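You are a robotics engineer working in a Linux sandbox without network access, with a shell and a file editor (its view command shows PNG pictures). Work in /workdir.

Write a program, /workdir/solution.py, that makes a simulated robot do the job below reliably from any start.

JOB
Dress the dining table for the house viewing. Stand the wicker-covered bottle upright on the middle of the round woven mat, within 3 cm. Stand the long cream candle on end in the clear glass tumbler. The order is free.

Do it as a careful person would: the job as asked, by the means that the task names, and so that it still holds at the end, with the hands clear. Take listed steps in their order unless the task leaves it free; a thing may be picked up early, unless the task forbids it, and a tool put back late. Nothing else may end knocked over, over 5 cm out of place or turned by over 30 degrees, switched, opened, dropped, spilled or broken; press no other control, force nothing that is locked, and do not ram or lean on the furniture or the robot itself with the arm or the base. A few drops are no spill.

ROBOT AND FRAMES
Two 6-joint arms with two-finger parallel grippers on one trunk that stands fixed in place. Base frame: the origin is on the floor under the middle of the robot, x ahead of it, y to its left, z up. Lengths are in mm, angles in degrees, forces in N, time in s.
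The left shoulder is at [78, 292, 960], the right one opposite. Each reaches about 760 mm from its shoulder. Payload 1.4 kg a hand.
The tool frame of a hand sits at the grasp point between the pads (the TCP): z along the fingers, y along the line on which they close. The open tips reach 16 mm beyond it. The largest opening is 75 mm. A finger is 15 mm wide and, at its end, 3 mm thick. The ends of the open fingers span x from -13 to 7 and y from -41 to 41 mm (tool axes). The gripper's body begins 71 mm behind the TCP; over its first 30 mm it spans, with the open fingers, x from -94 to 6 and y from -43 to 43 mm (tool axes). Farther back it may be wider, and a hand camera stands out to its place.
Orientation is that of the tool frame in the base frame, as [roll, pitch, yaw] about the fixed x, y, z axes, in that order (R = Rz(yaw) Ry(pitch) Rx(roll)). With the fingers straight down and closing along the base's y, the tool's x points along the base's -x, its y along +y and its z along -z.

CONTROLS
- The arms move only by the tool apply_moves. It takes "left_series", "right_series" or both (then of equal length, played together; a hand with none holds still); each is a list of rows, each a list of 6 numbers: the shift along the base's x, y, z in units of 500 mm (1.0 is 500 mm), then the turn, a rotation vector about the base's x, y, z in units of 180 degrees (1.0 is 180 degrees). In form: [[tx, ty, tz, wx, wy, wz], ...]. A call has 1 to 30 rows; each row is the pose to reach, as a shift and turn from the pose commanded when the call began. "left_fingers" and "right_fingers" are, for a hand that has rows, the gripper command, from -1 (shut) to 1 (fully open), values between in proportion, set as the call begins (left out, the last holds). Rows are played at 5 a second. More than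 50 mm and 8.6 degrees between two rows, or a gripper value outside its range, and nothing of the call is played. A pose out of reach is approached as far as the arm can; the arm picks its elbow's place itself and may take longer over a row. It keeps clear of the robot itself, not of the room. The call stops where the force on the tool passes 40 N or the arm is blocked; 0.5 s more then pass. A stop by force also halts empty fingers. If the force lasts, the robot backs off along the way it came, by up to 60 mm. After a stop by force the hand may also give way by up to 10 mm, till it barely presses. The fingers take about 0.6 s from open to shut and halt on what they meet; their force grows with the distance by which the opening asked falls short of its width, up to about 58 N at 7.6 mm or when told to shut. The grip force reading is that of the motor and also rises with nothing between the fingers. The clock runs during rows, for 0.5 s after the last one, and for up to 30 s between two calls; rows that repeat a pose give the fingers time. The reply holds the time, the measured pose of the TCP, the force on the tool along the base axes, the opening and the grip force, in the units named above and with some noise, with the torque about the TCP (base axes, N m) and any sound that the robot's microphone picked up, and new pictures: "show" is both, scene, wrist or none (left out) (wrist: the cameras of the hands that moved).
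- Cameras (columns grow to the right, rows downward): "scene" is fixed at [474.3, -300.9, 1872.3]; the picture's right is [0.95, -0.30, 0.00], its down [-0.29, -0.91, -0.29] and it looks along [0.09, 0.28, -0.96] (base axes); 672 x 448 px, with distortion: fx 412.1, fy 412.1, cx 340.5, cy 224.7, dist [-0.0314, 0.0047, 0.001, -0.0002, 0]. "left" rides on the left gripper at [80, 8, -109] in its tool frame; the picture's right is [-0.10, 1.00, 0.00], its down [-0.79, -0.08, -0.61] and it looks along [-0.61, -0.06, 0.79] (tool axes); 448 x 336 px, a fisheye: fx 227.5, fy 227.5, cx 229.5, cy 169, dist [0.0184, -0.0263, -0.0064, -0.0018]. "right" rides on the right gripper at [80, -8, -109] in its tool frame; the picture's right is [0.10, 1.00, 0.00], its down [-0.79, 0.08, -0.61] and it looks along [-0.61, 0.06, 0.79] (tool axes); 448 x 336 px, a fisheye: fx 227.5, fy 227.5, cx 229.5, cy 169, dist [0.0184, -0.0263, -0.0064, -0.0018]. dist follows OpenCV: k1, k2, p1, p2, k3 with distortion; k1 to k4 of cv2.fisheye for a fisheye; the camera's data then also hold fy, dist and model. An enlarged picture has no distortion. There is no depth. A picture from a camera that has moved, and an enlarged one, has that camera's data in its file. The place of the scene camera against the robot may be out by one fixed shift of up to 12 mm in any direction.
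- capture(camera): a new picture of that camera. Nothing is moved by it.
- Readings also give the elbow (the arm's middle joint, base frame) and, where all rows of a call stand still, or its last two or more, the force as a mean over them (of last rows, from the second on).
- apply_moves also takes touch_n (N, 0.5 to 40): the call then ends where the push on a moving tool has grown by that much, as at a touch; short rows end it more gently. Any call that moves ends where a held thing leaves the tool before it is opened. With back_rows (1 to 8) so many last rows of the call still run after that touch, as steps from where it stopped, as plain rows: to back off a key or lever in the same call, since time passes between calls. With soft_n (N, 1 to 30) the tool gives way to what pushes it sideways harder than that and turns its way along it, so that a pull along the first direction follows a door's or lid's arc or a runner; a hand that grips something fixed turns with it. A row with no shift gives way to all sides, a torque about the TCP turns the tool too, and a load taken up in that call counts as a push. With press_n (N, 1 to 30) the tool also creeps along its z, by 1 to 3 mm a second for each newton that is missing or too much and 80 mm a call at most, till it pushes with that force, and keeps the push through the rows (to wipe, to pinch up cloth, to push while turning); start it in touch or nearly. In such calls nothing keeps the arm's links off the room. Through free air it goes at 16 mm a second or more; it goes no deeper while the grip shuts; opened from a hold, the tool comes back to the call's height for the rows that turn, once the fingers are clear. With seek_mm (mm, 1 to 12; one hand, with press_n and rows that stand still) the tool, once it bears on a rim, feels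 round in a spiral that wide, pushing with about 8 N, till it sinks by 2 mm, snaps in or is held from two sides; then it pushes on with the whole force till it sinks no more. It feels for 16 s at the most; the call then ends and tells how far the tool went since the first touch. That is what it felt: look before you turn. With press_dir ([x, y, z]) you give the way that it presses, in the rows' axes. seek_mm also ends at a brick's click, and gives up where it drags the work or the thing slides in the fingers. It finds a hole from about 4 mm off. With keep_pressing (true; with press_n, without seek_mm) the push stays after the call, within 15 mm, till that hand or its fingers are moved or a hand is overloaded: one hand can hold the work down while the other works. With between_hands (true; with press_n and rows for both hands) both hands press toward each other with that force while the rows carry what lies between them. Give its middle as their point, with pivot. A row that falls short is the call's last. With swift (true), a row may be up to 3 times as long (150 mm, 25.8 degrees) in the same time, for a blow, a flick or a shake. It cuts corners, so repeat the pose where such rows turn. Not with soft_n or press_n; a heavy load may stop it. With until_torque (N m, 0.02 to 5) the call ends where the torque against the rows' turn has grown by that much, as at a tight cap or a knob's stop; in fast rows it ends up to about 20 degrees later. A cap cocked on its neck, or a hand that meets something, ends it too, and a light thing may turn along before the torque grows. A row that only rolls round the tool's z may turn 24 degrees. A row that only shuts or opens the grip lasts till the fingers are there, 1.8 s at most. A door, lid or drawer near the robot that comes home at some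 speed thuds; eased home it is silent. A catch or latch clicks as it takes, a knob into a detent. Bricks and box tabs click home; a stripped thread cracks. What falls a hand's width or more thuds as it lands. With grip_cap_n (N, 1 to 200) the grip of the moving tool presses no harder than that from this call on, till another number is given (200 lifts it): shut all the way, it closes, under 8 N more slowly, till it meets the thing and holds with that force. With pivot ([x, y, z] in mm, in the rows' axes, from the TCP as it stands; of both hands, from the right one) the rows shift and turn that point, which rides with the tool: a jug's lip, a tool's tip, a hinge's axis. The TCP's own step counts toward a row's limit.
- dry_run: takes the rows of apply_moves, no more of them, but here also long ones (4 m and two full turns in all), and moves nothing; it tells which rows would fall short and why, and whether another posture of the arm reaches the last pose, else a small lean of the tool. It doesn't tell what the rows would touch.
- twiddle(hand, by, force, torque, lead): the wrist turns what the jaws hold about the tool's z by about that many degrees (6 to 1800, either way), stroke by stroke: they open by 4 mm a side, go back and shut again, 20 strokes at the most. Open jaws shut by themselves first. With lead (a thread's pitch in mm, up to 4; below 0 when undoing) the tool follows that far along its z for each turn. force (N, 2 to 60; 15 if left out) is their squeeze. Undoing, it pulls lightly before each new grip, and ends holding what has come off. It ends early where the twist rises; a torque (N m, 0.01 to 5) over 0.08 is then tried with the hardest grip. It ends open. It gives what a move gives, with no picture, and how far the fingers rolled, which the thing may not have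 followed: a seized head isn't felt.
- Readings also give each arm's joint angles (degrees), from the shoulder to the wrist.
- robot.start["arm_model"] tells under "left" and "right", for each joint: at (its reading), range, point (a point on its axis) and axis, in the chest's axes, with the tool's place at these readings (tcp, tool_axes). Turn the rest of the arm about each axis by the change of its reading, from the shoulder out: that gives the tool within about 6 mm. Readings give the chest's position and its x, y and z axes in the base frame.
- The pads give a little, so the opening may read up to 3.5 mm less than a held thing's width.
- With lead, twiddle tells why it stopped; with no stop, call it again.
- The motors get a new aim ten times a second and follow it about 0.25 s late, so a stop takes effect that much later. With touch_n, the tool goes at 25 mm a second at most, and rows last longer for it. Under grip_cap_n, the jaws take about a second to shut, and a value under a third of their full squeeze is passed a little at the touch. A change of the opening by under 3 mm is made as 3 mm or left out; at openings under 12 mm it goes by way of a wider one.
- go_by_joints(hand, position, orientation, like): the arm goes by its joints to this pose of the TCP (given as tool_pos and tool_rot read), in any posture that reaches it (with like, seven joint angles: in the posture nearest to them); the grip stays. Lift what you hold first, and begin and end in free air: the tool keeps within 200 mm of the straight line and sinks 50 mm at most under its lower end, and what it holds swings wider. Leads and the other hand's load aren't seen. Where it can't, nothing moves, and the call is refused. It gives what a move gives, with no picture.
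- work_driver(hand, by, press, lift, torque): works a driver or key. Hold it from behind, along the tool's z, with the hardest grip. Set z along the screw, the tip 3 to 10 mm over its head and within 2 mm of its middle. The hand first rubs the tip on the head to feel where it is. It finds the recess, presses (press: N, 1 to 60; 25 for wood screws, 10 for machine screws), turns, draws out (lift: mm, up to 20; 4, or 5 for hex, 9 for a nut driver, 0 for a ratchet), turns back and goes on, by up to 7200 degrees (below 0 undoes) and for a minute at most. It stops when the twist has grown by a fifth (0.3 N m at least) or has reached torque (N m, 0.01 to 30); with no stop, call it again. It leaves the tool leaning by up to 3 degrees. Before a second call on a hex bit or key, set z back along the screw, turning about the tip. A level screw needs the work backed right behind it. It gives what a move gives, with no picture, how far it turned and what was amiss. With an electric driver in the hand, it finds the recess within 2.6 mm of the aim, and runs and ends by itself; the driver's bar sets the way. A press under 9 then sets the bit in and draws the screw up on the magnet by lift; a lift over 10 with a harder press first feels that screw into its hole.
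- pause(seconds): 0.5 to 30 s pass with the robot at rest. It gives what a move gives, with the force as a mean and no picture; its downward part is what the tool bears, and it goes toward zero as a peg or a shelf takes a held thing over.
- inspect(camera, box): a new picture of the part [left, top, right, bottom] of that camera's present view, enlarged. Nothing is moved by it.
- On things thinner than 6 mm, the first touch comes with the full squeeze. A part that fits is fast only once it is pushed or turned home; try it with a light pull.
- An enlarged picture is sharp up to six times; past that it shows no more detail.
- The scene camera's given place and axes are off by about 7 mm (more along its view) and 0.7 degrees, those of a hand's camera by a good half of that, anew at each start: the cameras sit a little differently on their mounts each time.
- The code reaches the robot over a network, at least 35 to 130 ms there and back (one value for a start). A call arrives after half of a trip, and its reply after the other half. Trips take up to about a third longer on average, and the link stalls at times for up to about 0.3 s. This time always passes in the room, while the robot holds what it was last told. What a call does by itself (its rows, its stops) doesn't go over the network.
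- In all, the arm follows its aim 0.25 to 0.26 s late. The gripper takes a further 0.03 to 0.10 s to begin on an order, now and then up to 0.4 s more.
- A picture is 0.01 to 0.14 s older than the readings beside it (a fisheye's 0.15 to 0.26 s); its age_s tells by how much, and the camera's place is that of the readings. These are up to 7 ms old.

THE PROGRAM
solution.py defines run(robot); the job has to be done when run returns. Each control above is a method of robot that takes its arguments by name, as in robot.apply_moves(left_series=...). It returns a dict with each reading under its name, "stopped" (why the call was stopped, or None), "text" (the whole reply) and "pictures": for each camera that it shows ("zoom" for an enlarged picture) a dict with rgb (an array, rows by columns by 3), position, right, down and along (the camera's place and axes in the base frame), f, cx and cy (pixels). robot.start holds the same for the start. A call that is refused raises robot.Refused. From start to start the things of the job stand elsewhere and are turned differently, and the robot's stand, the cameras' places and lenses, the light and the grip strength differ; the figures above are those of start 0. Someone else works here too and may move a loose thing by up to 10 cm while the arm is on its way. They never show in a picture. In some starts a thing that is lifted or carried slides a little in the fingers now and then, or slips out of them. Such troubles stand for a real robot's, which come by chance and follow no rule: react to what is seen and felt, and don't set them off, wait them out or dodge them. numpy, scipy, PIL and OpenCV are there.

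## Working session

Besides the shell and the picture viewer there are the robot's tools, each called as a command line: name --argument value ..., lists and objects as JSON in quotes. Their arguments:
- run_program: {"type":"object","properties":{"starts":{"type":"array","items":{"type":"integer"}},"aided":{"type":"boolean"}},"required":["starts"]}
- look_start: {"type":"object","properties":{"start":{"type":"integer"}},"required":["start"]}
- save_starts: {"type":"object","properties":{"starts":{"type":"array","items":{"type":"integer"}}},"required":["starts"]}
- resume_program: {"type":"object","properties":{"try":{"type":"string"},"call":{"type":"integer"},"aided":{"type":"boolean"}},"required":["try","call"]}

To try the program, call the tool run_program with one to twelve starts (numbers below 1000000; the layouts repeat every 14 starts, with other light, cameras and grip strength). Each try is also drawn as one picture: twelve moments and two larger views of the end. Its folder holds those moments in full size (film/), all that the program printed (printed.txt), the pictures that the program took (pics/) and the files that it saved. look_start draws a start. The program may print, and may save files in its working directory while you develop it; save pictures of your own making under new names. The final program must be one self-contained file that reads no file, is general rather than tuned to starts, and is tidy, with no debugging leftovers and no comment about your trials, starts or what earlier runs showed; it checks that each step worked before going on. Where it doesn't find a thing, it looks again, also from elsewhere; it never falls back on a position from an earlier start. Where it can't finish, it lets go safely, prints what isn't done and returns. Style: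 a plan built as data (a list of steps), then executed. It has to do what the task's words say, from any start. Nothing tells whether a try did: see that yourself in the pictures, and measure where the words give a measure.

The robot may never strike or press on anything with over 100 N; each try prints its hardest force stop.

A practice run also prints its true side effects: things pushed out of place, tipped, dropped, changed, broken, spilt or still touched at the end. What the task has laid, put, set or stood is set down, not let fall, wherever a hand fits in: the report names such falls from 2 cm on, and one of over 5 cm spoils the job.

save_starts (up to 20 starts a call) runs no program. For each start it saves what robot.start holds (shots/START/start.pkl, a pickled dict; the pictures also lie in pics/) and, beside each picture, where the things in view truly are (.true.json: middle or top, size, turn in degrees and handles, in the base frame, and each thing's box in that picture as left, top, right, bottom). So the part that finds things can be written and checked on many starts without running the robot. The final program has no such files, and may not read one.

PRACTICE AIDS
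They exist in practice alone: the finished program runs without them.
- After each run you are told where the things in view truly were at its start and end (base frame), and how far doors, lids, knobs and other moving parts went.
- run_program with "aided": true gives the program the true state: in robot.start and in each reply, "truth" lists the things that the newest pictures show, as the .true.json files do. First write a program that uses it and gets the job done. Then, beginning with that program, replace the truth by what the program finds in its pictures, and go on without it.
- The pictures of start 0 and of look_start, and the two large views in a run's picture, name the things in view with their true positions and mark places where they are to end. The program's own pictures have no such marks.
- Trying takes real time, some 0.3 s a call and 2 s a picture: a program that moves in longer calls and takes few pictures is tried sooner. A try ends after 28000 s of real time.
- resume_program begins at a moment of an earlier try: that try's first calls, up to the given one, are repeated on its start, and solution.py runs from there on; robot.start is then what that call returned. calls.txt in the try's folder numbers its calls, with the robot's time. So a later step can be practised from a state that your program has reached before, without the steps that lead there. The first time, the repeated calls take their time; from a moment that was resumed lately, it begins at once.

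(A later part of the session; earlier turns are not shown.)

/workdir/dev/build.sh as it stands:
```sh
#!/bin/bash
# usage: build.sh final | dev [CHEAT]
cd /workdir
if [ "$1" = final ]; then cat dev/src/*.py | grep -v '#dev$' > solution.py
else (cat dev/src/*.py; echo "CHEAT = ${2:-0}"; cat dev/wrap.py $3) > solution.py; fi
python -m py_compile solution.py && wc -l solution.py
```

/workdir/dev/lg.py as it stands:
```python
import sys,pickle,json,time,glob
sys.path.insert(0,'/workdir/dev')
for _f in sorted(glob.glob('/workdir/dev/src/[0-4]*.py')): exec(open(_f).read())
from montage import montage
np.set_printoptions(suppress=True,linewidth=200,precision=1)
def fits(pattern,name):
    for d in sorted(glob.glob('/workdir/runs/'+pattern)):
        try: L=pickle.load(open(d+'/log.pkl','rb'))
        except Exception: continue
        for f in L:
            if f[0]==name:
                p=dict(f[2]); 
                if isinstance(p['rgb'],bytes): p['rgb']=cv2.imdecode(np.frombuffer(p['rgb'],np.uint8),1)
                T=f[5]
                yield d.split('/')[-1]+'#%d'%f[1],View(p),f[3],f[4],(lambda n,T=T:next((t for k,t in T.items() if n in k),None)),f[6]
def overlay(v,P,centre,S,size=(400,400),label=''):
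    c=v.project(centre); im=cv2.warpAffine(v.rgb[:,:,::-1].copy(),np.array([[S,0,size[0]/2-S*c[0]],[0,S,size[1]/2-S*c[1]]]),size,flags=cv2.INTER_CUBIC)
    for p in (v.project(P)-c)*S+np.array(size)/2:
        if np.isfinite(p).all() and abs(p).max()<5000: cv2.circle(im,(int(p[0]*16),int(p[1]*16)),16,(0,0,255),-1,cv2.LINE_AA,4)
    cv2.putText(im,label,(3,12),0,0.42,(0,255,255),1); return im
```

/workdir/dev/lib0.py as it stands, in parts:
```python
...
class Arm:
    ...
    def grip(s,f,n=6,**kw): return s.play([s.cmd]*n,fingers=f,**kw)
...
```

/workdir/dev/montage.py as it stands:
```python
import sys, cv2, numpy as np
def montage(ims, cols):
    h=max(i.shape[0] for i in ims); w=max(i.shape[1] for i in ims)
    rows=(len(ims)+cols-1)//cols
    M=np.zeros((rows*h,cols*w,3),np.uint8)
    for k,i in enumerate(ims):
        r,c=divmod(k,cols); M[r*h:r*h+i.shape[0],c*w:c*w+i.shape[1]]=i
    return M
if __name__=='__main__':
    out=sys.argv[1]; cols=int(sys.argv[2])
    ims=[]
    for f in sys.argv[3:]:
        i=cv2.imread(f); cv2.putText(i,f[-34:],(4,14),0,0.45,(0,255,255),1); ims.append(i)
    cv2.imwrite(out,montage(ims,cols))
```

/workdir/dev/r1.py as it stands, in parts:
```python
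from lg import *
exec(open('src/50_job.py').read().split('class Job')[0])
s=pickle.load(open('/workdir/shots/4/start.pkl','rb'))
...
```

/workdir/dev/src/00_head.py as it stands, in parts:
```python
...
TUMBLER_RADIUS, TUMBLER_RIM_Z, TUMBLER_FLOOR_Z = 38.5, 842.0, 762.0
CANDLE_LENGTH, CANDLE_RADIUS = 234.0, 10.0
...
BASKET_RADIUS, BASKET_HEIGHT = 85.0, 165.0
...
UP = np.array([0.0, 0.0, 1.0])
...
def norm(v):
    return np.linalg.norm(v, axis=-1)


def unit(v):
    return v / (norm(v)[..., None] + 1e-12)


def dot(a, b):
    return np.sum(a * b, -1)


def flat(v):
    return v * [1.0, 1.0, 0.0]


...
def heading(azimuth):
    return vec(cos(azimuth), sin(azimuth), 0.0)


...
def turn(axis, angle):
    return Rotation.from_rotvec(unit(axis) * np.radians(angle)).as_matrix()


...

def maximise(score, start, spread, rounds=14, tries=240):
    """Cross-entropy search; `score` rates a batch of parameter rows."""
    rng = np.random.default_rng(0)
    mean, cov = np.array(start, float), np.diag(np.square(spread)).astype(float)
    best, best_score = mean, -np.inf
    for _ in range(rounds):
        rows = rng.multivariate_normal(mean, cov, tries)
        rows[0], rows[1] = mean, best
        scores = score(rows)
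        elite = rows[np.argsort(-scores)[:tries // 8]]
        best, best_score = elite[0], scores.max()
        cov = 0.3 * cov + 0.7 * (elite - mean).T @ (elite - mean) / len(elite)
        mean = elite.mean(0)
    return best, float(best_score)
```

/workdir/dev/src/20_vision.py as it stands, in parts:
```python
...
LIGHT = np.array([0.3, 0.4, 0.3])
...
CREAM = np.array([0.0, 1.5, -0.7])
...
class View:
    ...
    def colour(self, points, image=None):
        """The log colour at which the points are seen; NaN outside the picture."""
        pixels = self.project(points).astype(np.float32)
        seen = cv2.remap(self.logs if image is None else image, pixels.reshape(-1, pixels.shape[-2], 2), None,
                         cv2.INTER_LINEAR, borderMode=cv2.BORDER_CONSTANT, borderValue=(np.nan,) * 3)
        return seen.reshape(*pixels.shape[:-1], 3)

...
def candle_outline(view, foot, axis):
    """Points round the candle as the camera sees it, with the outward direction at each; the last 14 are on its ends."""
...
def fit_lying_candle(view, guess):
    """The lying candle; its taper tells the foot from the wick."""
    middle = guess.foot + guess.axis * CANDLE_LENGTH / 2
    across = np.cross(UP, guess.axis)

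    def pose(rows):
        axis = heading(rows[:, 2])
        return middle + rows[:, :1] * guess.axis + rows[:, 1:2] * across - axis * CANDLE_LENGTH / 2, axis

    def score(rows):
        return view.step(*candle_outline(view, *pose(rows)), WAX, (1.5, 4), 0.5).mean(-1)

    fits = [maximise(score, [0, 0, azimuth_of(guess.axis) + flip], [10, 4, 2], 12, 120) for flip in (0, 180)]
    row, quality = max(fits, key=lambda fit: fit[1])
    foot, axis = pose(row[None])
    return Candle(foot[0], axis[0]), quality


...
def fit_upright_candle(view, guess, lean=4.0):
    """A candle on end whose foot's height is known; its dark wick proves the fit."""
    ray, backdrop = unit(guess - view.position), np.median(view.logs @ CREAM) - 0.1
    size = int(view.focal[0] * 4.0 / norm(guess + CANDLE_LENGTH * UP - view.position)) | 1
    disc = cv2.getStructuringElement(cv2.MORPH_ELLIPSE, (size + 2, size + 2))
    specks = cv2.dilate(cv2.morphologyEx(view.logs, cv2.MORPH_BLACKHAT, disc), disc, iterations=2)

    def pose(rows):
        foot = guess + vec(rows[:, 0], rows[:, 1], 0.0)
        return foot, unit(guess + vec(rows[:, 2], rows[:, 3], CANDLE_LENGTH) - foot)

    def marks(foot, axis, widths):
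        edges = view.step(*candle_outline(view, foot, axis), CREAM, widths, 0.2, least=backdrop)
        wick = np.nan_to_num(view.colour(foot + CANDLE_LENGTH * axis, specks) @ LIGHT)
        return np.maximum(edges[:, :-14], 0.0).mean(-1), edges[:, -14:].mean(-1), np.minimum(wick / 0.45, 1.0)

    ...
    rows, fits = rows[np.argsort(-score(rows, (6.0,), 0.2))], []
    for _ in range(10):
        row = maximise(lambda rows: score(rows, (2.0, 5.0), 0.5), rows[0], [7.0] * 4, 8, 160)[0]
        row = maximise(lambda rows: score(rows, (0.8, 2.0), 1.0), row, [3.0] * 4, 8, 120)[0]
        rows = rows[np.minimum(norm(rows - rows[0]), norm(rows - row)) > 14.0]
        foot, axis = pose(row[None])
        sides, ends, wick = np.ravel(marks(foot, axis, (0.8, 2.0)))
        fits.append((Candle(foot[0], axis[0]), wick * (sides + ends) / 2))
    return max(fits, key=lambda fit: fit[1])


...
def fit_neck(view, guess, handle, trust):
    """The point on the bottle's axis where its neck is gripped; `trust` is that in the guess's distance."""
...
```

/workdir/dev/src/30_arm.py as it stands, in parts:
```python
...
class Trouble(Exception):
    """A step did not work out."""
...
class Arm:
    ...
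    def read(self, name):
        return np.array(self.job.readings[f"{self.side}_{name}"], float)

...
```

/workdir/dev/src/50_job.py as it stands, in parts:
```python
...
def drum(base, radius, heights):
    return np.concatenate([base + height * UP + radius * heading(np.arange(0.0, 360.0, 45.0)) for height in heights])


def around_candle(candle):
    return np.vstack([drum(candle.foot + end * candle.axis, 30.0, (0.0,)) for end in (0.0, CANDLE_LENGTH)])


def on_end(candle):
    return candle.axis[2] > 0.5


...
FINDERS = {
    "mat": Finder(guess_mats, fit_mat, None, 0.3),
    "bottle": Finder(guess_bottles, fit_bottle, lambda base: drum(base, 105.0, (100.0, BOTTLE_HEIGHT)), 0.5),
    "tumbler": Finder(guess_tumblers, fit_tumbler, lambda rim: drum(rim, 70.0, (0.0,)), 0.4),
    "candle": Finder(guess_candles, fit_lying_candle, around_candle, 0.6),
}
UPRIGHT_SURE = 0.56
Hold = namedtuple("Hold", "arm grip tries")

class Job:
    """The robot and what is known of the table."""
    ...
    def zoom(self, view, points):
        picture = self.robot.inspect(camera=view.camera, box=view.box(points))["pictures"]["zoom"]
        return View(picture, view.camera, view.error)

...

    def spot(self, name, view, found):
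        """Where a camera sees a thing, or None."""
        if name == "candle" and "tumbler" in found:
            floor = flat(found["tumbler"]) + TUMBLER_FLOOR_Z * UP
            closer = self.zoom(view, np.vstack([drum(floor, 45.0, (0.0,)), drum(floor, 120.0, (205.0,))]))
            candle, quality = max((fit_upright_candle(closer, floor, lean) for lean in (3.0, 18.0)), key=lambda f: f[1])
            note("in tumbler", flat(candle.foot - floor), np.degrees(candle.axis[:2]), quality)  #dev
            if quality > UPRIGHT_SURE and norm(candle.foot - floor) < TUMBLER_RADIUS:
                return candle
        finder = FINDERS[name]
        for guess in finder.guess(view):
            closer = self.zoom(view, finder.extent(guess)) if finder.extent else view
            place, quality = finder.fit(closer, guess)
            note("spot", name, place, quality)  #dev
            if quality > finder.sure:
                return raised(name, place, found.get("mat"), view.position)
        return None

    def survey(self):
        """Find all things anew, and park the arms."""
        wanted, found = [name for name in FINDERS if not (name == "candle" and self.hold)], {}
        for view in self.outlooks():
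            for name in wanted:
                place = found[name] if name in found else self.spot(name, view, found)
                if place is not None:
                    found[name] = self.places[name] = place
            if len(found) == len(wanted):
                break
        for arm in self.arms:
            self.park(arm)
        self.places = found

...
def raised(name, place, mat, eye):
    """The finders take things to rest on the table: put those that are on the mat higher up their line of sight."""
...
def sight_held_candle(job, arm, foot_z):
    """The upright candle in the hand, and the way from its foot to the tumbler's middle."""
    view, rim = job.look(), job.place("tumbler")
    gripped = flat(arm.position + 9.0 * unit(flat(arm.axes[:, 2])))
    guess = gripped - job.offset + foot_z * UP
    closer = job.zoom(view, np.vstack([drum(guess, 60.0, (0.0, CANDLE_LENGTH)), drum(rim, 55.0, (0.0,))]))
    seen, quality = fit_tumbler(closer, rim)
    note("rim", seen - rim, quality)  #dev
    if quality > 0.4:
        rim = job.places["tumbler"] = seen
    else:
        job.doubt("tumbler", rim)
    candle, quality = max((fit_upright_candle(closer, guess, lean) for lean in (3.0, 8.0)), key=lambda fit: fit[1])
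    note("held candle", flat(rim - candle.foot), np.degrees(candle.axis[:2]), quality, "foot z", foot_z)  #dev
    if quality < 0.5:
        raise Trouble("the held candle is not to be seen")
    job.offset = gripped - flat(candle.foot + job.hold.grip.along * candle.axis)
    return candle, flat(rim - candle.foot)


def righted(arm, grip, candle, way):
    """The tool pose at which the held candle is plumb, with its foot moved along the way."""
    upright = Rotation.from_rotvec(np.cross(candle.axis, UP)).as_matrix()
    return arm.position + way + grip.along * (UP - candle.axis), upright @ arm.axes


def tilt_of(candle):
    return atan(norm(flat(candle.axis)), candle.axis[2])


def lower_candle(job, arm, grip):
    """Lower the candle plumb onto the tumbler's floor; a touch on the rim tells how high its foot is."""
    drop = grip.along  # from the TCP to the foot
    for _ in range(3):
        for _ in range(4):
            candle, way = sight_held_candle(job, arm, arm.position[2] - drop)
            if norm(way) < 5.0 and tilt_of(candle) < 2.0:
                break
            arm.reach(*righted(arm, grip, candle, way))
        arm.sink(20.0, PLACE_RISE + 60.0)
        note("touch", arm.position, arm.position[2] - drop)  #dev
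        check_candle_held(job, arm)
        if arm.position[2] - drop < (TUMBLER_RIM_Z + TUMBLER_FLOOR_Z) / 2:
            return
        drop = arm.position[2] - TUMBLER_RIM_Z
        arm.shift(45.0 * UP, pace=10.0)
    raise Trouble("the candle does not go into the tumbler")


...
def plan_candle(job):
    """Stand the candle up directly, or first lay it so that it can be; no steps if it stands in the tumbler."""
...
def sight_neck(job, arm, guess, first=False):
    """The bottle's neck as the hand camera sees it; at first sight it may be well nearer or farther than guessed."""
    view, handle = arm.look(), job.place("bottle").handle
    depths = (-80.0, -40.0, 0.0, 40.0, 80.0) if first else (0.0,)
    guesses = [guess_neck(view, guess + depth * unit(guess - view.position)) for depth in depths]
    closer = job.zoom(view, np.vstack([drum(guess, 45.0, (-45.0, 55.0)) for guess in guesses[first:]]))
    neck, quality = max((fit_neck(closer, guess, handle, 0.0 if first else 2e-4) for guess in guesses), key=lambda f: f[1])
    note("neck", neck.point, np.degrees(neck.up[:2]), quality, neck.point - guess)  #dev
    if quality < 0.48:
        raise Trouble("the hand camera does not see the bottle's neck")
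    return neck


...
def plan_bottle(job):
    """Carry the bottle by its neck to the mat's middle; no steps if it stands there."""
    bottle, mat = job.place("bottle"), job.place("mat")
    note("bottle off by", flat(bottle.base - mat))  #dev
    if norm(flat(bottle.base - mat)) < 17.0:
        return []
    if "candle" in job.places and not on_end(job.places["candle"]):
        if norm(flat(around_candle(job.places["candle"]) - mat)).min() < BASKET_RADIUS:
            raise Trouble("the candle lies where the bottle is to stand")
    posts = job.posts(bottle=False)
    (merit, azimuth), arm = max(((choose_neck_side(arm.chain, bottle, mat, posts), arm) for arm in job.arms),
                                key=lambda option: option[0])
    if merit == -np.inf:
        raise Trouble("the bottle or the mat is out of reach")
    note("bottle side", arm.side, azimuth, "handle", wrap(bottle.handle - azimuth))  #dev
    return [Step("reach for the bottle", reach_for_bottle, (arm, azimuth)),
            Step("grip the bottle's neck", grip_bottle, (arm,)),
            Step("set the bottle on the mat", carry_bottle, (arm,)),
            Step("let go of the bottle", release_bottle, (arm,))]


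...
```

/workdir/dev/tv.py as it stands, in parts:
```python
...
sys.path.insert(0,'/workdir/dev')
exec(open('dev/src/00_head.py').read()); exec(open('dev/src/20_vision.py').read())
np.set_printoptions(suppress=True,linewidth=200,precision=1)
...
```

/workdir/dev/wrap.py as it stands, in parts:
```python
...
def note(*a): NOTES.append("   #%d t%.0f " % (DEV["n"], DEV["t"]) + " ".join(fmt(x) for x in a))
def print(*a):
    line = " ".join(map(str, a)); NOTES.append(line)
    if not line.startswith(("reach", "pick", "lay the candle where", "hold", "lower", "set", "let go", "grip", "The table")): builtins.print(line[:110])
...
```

```bash
cd /workdir/dev; sed -i 's/edges = view.step(\*candle_outline(view, foot, axis), CREAM, widths, 0.2, least=backdrop)/edges = view.step(*candle_outline(view, foot, axis), CREAM, widths, CAP, least=backdrop)/; s/np.median(view.logs @ CREAM) - 0.1/np.median(view.logs @ CREAM) - BACK/' src/20_vision.py
cat > u8.py <<'EOF'
import os; os.environ['OMP_NUM_THREADS']='1'; os.environ['OPENBLAS_NUM_THREADS']='1'
exec(open('/workdir/dev/lg.py').read())
cv2.setNumThreads(1)
from multiprocessing import Pool
F=[f for f in fits('03[12]_start*','fit_upright_candle') if f[2][1]==3.0]
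def kind(f):
    c=f[4]('candle'); return 'neg' if c['centre'][2]<850 else 'pos'
pos=[f for f in F if kind(f)=='pos']; neg=[f for f in F if kind(f)=='neg']
pos.sort(key=lambda f:f[3][1]); pos=pos[:24]+pos[24::6]; neg.sort(key=lambda f:-f[3][1]); neg=neg[:10]+neg[10::4]
def one(arg):
    global CREAM,CAP,BACK
    (m,CAP,BACK),k,i=arg; CREAM=np.array(m)
    f=(pos if k=='pos' else neg)[i]
    return fit_upright_candle(f[1],f[2][0],3.0 if k=='pos' else 18.0)
if __name__=='__main__':
    for cand in eval(sys.argv[1]):
        with Pool(2) as p:
            R=p.map(one,[(cand,'pos',i) for i in range(len(pos))]); N=p.map(one,[(cand,'neg',i) for i in range(len(neg))])
        print(cand,'\n pos',np.round(sorted(r[1] for r in R)[:16],2).tolist(),'\n neg',np.round(sorted(-r[1] for r in N)[:6],2).tolist())
        print(' moved',[(f[0][9:],int(norm(r[0].foot-f[3][0][0])),int(np.degrees(norm(r[0].axis-f[3][0][1])))) for f,r in zip(pos,R) if norm(r[0].foot-f[3][0][0])>3 or np.degrees(norm(r[0].axis-f[3][0][1]))>1])
    o=np.argsort([r[1] for r in R])[:15]
    ims=[overlay(pos[i][1],candle_outline(pos[i][1],R[i][0].foot[None],R[i][0].axis[None])[0][0][::2],R[i][0].foot+117*R[i][0].axis,0.9,(400,300),'%s %.2f'%(pos[i][0][4:],R[i][1])) for i in o]
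    cv2.imwrite('m1.png',montage(ims,5))
EOF
time python u8.py "[((0,1.5,-.7),.2,.1),((0,1,-.6),.1,.05),((-.3,1,-.5),.05,.03),((-.1,1,-.6),.07,.05)]"
```

```text
((0, 1.5, -0.7), 0.2, 0.1) 
 pos [0.37, 0.37, 0.38, 0.39, 0.4, 0.41, 0.49, 0.49, 0.51, 0.52, 0.53, 0.57, 0.57, 0.59, 0.59, 0.6] 
 neg [-0.45, -0.45, -0.45, -0.44, -0.43, -0.42]
 moved []
((0, 1, -0.6), 0.1, 0.05) 
 pos [0.46, 0.47, 0.51, 0.52, 0.53, 0.54, 0.6, 0.61, 0.62, 0.64, 0.64, 0.65, 0.65, 0.66, 0.7, 0.7] 
 neg [-0.58, -0.55, -0.54, -0.52, -0.5, -0.48]
 moved [('134#94', 1, 3), ('134#103', 1, 3), ('134#155', 0, 1), ('134#222', 1, 5), ('134#164', 1, 3), ('104#68', 0, 1)]
((-0.3, 1, -0.5), 0.05, 0.03) 
 pos [0.5, 0.61, 0.62, 0.62, 0.62, 0.64, 0.72, 0.74, 0.76, 0.76, 0.76, 0.77, 0.77, 0.78, 0.79, 0.8] 
 neg [-0.66, -0.65, -0.64, -0.61, -0.58, -0.58]
 moved [('134#94', 1, 3), ('134#103', 1, 3), ('134#155', 0, 1), ('134#222', 0, 5), ('134#164', 0, 2), ('100#136', 10, 2), ('104#68', 0, 1)]
((-0.1, 1, -0.6), 0.07, 0.05) 
 pos [0.51, 0.59, 0.6, 0.61, 0.61, 0.62, 0.7, 0.71, 0.71, 0.72, 0.73, 0.73, 0.74, 0.76, 0.77, 0.77] 
 neg [-0.64, -0.63, -0.58, -0.58, -0.55, -0.55]
 moved [('134#94', 1, 3), ('134#103', 1, 3), ('134#155', 0, 1), ('134#222', 0, 5), ('134#164', 0, 2), ('104#68', 0, 1)]
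real	2m13.867s
user	3m50.628s
sys	0m9.052s
```

View /workdir/dev/m1.png

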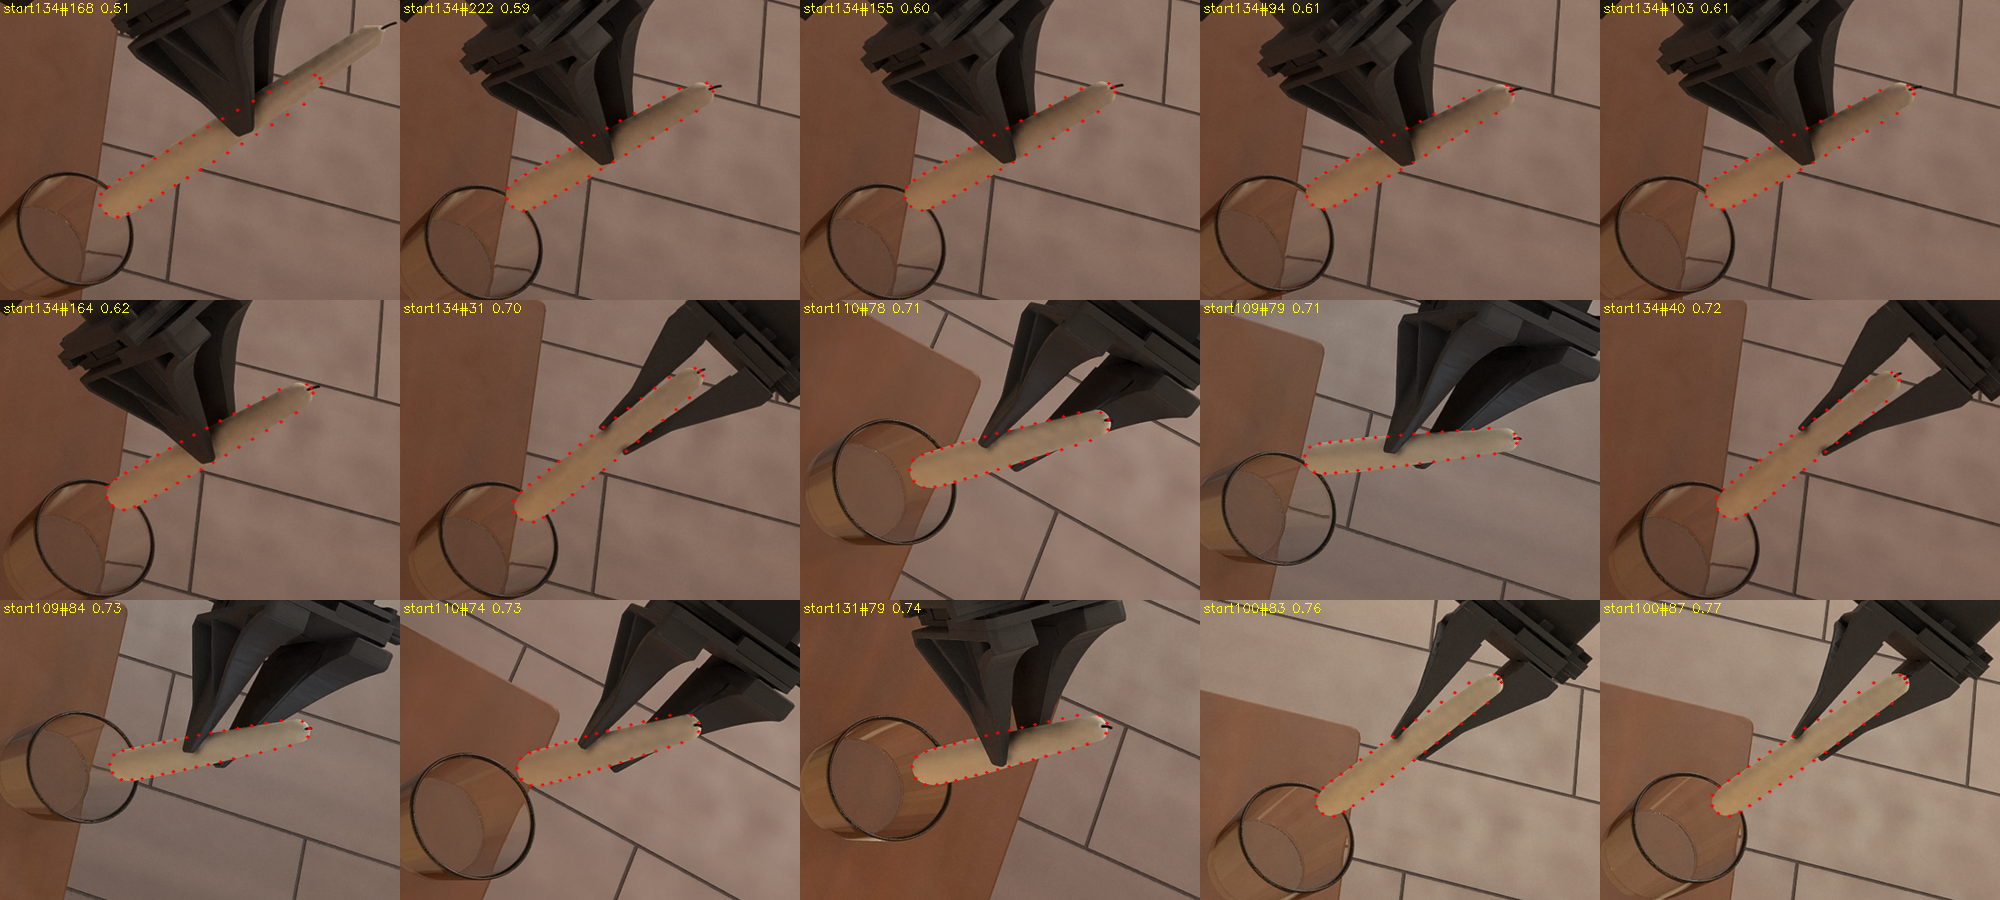

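```bash
cd /workdir/dev; cat > u9.py <<'EOF'
import os; os.environ['OMP_NUM_THREADS']='1'; os.environ['OPENBLAS_NUM_THREADS']='1'
exec(open('/workdir/dev/lg.py').read())
cv2.setNumThreads(1)
from multiprocessing import Pool
F=[f for f in fits('0[23][0-9]_start*','fit_upright_candle') if len(f[2])>1 and f[2][1]==18.0 and f[4]('candle')]
seen=set(); G=[]
for f in F:
    k=(f[0].split('#')[0],f[4]('candle')['centre'][2]>850)
    if k not in seen: seen.add(k); G.append(f)
def one(arg):
    global CREAM,CAP,BACK
    (m,CAP,BACK),i=arg; CREAM=np.array(m); f=G[i]
    return max((fit_upright_candle(f[1],f[2][0],l) for l in (3.0,18.0)),key=lambda r:r[1])
if __name__=='__main__':
    for cand in eval(sys.argv[1]):
        with Pool(2) as p: R=p.map(one,[(cand,i) for i in range(len(G))])
        P=[(round(r[1],2),f[0]) for f,r in zip(G,R) if f[4]('candle')['centre'][2]>850]
        N=[(round(float(r[1]),2),int(norm(r[0].foot-f[2][0])),f[0][4:]) for f,r in zip(G,R) if f[4]('candle')['centre'][2]<850]
        print(cand,len(P),len(N)); print(' pos',[float(p[0]) for p in sorted(P)[:10]]); print(' neg',sorted(N)[::-1][:12])
    o=sorted([i for i,f in enumerate(G) if f[4]('candle')['centre'][2]<850],key=lambda i:-R[i][1])[:5]+sorted([i for i,f in enumerate(G) if f[4]('candle')['centre'][2]>850],key=lambda i:R[i][1])[:5]
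    ims=[overlay(G[i][1],candle_outline(G[i][1],R[i][0].foot[None],R[i][0].axis[None])[0][0][::2],R[i][0].foot+117*R[i][0].axis,0.9,(400,300),'%s %.2f'%(G[i][0][4:],R[i][1])) for i in o]
    cv2.imwrite('m1.png',montage(ims,5))
EOF
time python u9.py "[((-.1,1,-.6),.07,.05)]"
```

```text
((-0.1, 1, -0.6), 0.07, 0.05) 27 48
 pos [0.79, 0.84, 0.84, 0.85, 0.86, 0.87, 0.87, 0.87, 0.88, 0.89]
 neg [(0.67, 48, 'start5#6'), (0.63, 30, 'start112#6'), (0.61, 42, 'start4#6'), (0.6, 44, 'start4#7'), (0.59, 28, 'start106#6'), (0.58, 39, 'start104#6'), (0.58, 26, 'start28#6'), (0.56, 37, 'start6#6'), (0.55, 50, 'start129#6'), (0.55, 30, 'start107#6'), (0.55, 28, 'start14#6'), (0.55, 27, 'start110#6')]
real	1m18.498s
user	2m15.689s
sys	0m4.604s
```

View /workdir/dev/m1.png

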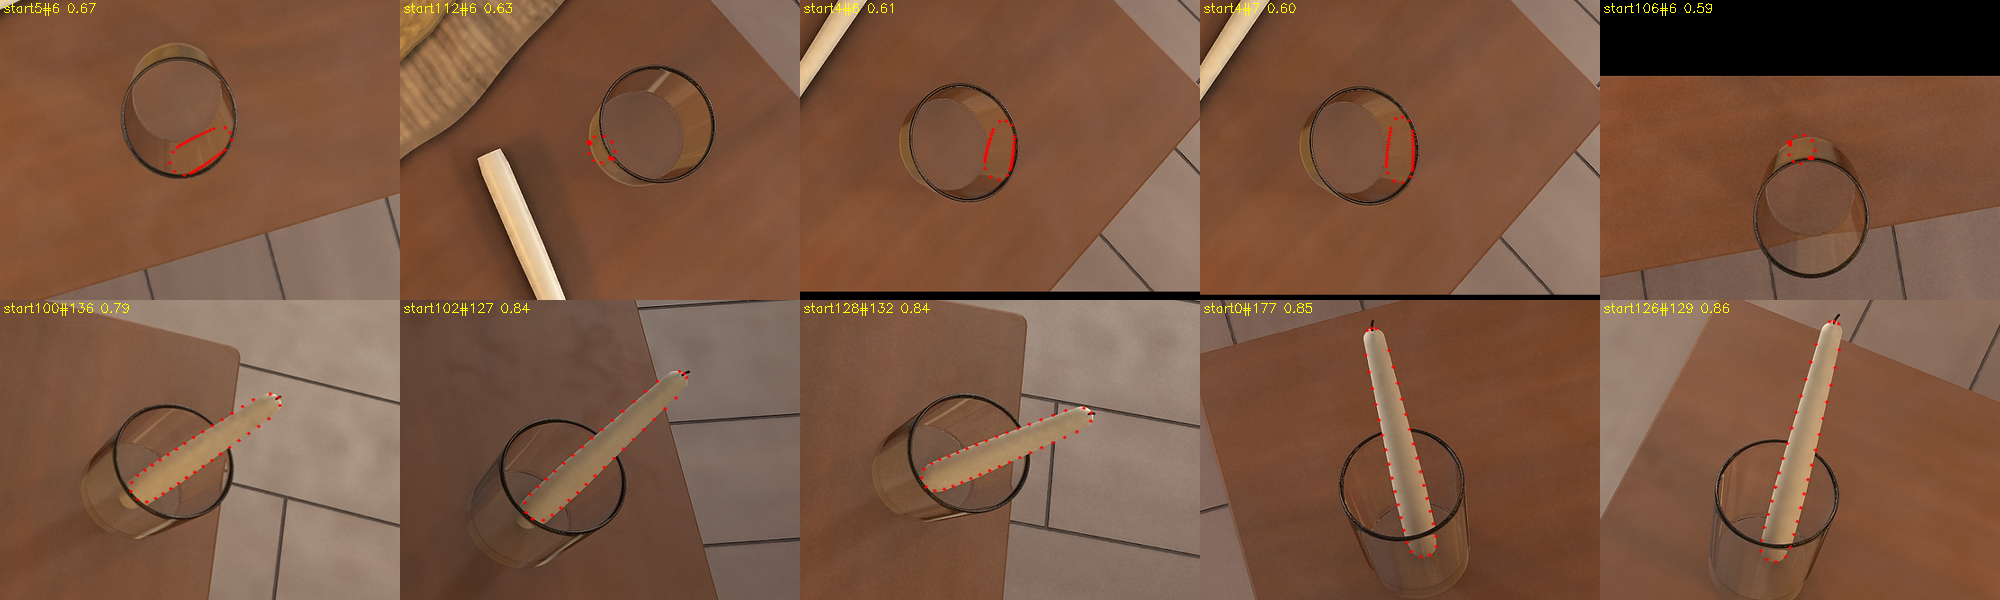

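```bash
cd /workdir/dev; cat > u10.py <<'EOF'
exec(open('/workdir/dev/u9.py').read().split("if __name__")[0])
if __name__=='__main__':
    cand=((-.1,1,-.6),.07,.05)
    with Pool(2) as p: R=p.map(one,[(cand,i) for i in range(len(G))])
    H=[(f[1],f[3][0]) for f in fits('03[12]_start*','fit_upright_candle') if f[2][1]==3.0 and f[2][0][2]>800 and (f[3][1]>0.48 or f[0].endswith('134#155'))]
    for m in ((-.1,1,-.6),(0,1.5,-.7),LIGHT):
        m=np.array(m)
        def body(v,c): return np.nanmedian(v.colour(c[0]+np.linspace(10,224,16)[None,:,None]*c[1])@m)-np.median(v.logs@m)
        P=[body(f[1],r[0]) for f,r in zip(G,R) if f[4]('candle')['centre'][2]>850]
        N=[(body(f[1],r[0])) for f,r in zip(G,R) if f[4]('candle')['centre'][2]<850 and r[1]>0.4]
        print(m,'\n pos',np.round(sorted(P)[:8],2).tolist(),'\n held',np.round(sorted(body(*h) for h in H)[:8],2).tolist(),'\n neg',np.round(sorted(N)[::-1][:12],2).tolist())
EOF
time python u10.py
```

```text
[-0.1  1.  -0.6] 
 pos [0.11, 0.12, 0.13, 0.14, 0.14, 0.14, 0.14, 0.14] 
 held [0.08, 0.09, 0.09, 0.09, 0.1, 0.1, 0.1, 0.1] 
 neg [0.16, 0.16, 0.15, 0.14, 0.13, 0.13, 0.12, 0.12, 0.12, 0.11, 0.11, 0.11]
[ 0.   1.5 -0.7] 
 pos [0.2, 0.24, 0.24, 0.27, 0.28, 0.28, 0.3, 0.3] 
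 held [0.12, 0.12, 0.12, 0.16, 0.17, 0.17, 0.19, 0.2] 
 neg [0.22, 0.22, 0.21, 0.21, 0.17, 0.17, 0.17, 0.16, 0.14, 0.13, 0.13, 0.13]
[0.3 0.4 0.3] 
 pos [0.02, 0.07, 0.1, 0.17, 0.17, 0.2, 0.21, 0.22] 
 held [-0.03, -0.02, 0.03, 0.05, 0.06, 0.06, 0.08, 0.08] 
 neg [0.08, 0.08, 0.08, 0.07, 0.06, 0.06, 0.04, 0.04, 0.03, 0.03, 0.02, 0.02]
real	1m14.246s
user	2m3.137s
sys	0m4.558s
```

```bash
cd /workdir/dev; sed -i 's/CREAM, widths, CAP, least/CREAM, widths, 0.07, least/; s/np.median(view.logs @ CREAM) - BACK/np.median(view.logs @ CREAM) - 0.05/; s/^CREAM = .*/CREAM = np.array([-0.1, 1.0, -0.6])/' src/20_vision.py
cat > u10.py <<'EOF'
exec(open('/workdir/dev/u9.py').read().split("if __name__")[0])
def two(i): return fit_upright_candle(G[i][1],G[i][2][0],3.0)
if __name__=='__main__':
    with Pool(2) as p: R=p.map(two,range(len(G)))
    print('pos',np.round(sorted(r[1] for f,r in zip(G,R) if f[4]('candle')['centre'][2]>850)[:8],2).tolist())
    print('neg',sorted([(round(float(r[1]),2),int(norm(r[0].foot-f[2][0])),int(np.degrees(norm(flat(r[0].axis)))),f[0][4:]) for f,r in zip(G,R) if f[4]('candle')['centre'][2]<850])[::-1][:10])
    print(sorted(int(np.degrees(norm(flat(unit(f[2][0]-f[1].position))))) for f in G)[:12])
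EOF
time python u10.py
```

```text
pos [0.79, 0.84, 0.84, 0.85, 0.86, 0.87, 0.87, 0.87]
neg [(0.61, 42, 11, 'start4#6'), (0.6, 44, 12, 'start4#7'), (0.59, 28, 12, 'start106#6'), (0.57, 43, 13, 'start28#6'), (0.57, 41, 9, 'start112#6'), (0.56, 37, 7, 'start104#6'), (0.55, 28, 13, 'start14#6'), (0.54, 40, 9, 'start5#6'), (0.54, 37, 5, 'start6#6'), (0.54, 36, 7, 'start9#6')]
[3, 3, 3, 5, 5, 5, 5, 9, 9, 10, 10, 11]
real	0m43.827s
user	1m12.560s
sys	0m3.026s
```

```bash
cd /workdir/dev; python - <<'EOF'
import re
p='src/50_job.py'; s=open(p).read()
old=s[s.index('    def spot(self, name'):s.index('    def survey(self)')]
new='''    def spot_candle_in(self, rim, view):
        """The candle that stands or leans in the tumbler, or None."""
        floor = flat(rim) + TUMBLER_FLOOR_Z * UP
        closer = self.zoom(view, np.vstack([drum(floor, 45.0, (0.0,)), drum(floor, 120.0, (205.0,))]))
        candle, quality = best_of(fit_upright_candle(closer, floor, lean) for lean in (3.0, 18.0))
        note("in tumbler", flat(candle.foot - floor), np.degrees(candle.axis[:2]), quality)  #dev
        return candle if quality > 0.66 and norm(candle.foot - floor) < TUMBLER_RADIUS - 8.0 else None

    def spot(self, name, view, found):
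        """Where a camera sees a thing, or None."""
        rim = found.get("tumbler") if name == "candle" else None
        standing = None if rim is None else self.spot_candle_in(rim, view)
        if standing:
            return standing
        finder = FINDERS[name]
        for guess in finder.guess(view):
            place, quality = finder.fit(self.zoom(view, finder.extent(guess)) if finder.extent else view, guess)
            note("spot", name, place, quality)  #dev
            if quality > finder.sure and (rim is None or gap_to(place, rim) > TUMBLER_RADIUS - 8.0):
                return raised(name, place, found.get("mat"), view.position)
        return None

'''
s=s.replace(old,new).replace("UPRIGHT_SURE = 0.56\n","")
s=s.replace('''def on_end(candle):''','''def gap_to(candle, point):
    """The level distance from a point to the lying candle's axis."""
    along = np.clip(dot(point - candle.foot, candle.axis), 0.0, CANDLE_LENGTH)
    return norm(flat(candle.foot + along * candle.axis - point))


def on_end(candle):''')
s=s.replace("candle, quality = max((fit_upright_candle(closer, guess, lean) for lean in (3.0, 8.0)), key=lambda fit: fit[1])","candle, quality = best_of(fit_upright_candle(closer, guess, lean) for lean in (3.0, 8.0))")
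s=s.replace("neck, quality = max((fit_neck(closer, guess, handle, 0.0 if first else 2e-4) for guess in guesses), key=lambda f: f[1])","neck, quality = best_of(fit_neck(closer, guess, handle, 0.0 if first else 2e-4) for guess in guesses)")
s=s.replace('''    if "candle" in job.places and not on_end(job.places["candle"]):
        if norm(flat(around_candle(job.places["candle"]) - mat)).min() < BASKET_RADIUS:
            raise Trouble("the candle lies where the bottle is to stand")
''','''    candle = job.places.get("candle")
    if candle and not on_end(candle) and gap_to(candle, mat) < BASKET_RADIUS + 30.0:
        raise Trouble("the candle lies where the bottle is to stand")
''')
s=s.replace('''    """The tool pose at which the held candle is plumb, with its foot moved along the way."""
    upright = Rotation.from_rotvec(np.cross(candle.axis, UP)).as_matrix()
    return arm.position + way + grip.along * (UP - candle.axis), upright @ arm.axes
''','''    """The tool pose at which the held candle is plumb, or 7 degrees nearer to it, with its foot moved along the way."""
    upright = turn(np.cross(candle.axis, UP), min(tilt_of(candle), 7.0))
    return arm.position + way + grip.along * (upright @ candle.axis - candle.axis), upright @ arm.axes
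''')
open(p,'w').write(s)
p='src/00_head.py'; s=open(p).read()
s=s.replace('''def maximise(score''','''def best_of(rated):
    """The best of (thing, rating) pairs."""
    return max(rated, key=lambda pair: pair[1])


def maximise(score''')
open(p,'w').write(s)
p='src/20_vision.py'; s=open(p).read()
s=s.replace("row, quality = max(fits, key=lambda fit: fit[1])","row, quality = best_of(fits)").replace("return max(fits, key=lambda fit: fit[1])","return best_of(fits)")
open(p,'w').write(s)
EOF
cd ../runs; for s in 03[12]_start*; do python3 - $s <<'EOF'
import sys,re
t=open(sys.argv[1]+'/notes.txt').read()
seg=t.split('lower the candle into the tumbler')[-1].split('set the candle plumb')
tz=re.findall(r'TRUE candle .*\[([\d.]+), [\d.]+\]',seg[0]); fz=re.findall(r'foot z ([\d.]+)',seg[0]); touch=re.findall(r'touch \[.*\] ([\d.]+)',seg[0])
w=re.findall(r'held candle \[([^\]]*)\]',seg[1]) if len(seg)>1 else ['']
print(sys.argv[1][9:],'dz %.0f'%(float(fz[-1])-float(tz[-1])),touch,w[0],end=' | ')
EOF
done
```

```text
100 dz -1 ['759.90']  1.6 -6.9  0.  | 101 dz -1 ['761.30'] -2.6 -2.4  0.  | 102 dz 13 ['774.50']   1.2 -15.    0.  | 103 dz 8 ['768.80'] -12.2  -9.9   0.  | 104 dz 12 ['772.00'] -1.3 -1.2  0.  | 105 dz 13 ['773.10']  -6.1 -10.3   0.  | 106 dz 17 ['778.70'] -3.7 -7.7  0.  | 107 dz 3 ['763.80'] -3.   0.7  0.  | 108 dz 7 ['768.40'] -5.  -9.6  0.  | 109 dz -14 ['746.10'] -6.8 -4.9  0.  | 110 dz -19 ['742.20'] -4.6  0.6  0.  | 111 dz 25 ['784.90']  -6.  -17.8   0.  | 112 dz 12 ['771.40'] -8.8  0.7  0.  | 113 dz -6 ['756.10'] -6.4 -2.8  0.  | 126 dz 11 ['771.60'] -7.6 -7.8  0.  | 127 dz -4 ['757.50'] -4.5  0.6  0.  | 128 dz 8 ['769.80'] -4.7 -5.9  0.  | 129 dz 2 ['763.40'] -5.5 -5.7  0.  | 130 dz 6 ['766.20'] -4.2 -6.5  0.  | 131 dz 5 ['766.80'] -4.1 -6.4  0.  | 132 dz 9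 ['769.70'] -7.3 -3.9  0.  | 133 dz 10 ['770.20'] -10.7  -4.1   0.  | 134 dz 158 ['0.00']  | 135 dz 5 ['766.50'] -6.6 -1.5  0.  | 
```

```bash
cd /workdir/dev; python - <<'EOF'
p='src/50_job.py'; s=open(p).read()
s=s.replace("    drop = grip.along  # from the TCP to the foot\n","    drop = grip.along + 5.0  # from the TCP to the foot, with the hand's droop\n")
open(p,'w').write(s)
EOF
cat > x_fake.py <<'EOF'
# the believed place of things is shifted after a survey, as if they had been moved
_survey = Job.survey
FAKED = set()
def survey(job):
    _survey(job)
    rng = np.random.default_rng(int(abs(job.robot.start["left_tool_pos"][0]) * 1000 + abs(job.robot.start["right_tool_pos"][1]) * 10) + len(FAKED))
    standing = "candle" in job.places and on_end(job.places["candle"])
    for name in (("bottle", "mat") if standing else ("candle", "tumbler")):
        if name in FAKED or name not in job.places: continue
        if name == "tumbler" and not job.hold and plan_candle(job)[-1].words.startswith("lay"): continue
        FAKED.add(name)
        d = heading(rng.uniform(0, 360)) * rng.uniform(40, 100)
        p = job.places[name]
        job.places[name] = type(p)(p[0] + d, p[1]) if isinstance(p, tuple) else p + d
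        builtins.print("FAKE", name, d.round()); note("FAKE", name, d)
        break
Job.survey = survey
EOF
./build.sh dev 0 dev/x_fake.py
```

```text
1553 solution.py
```

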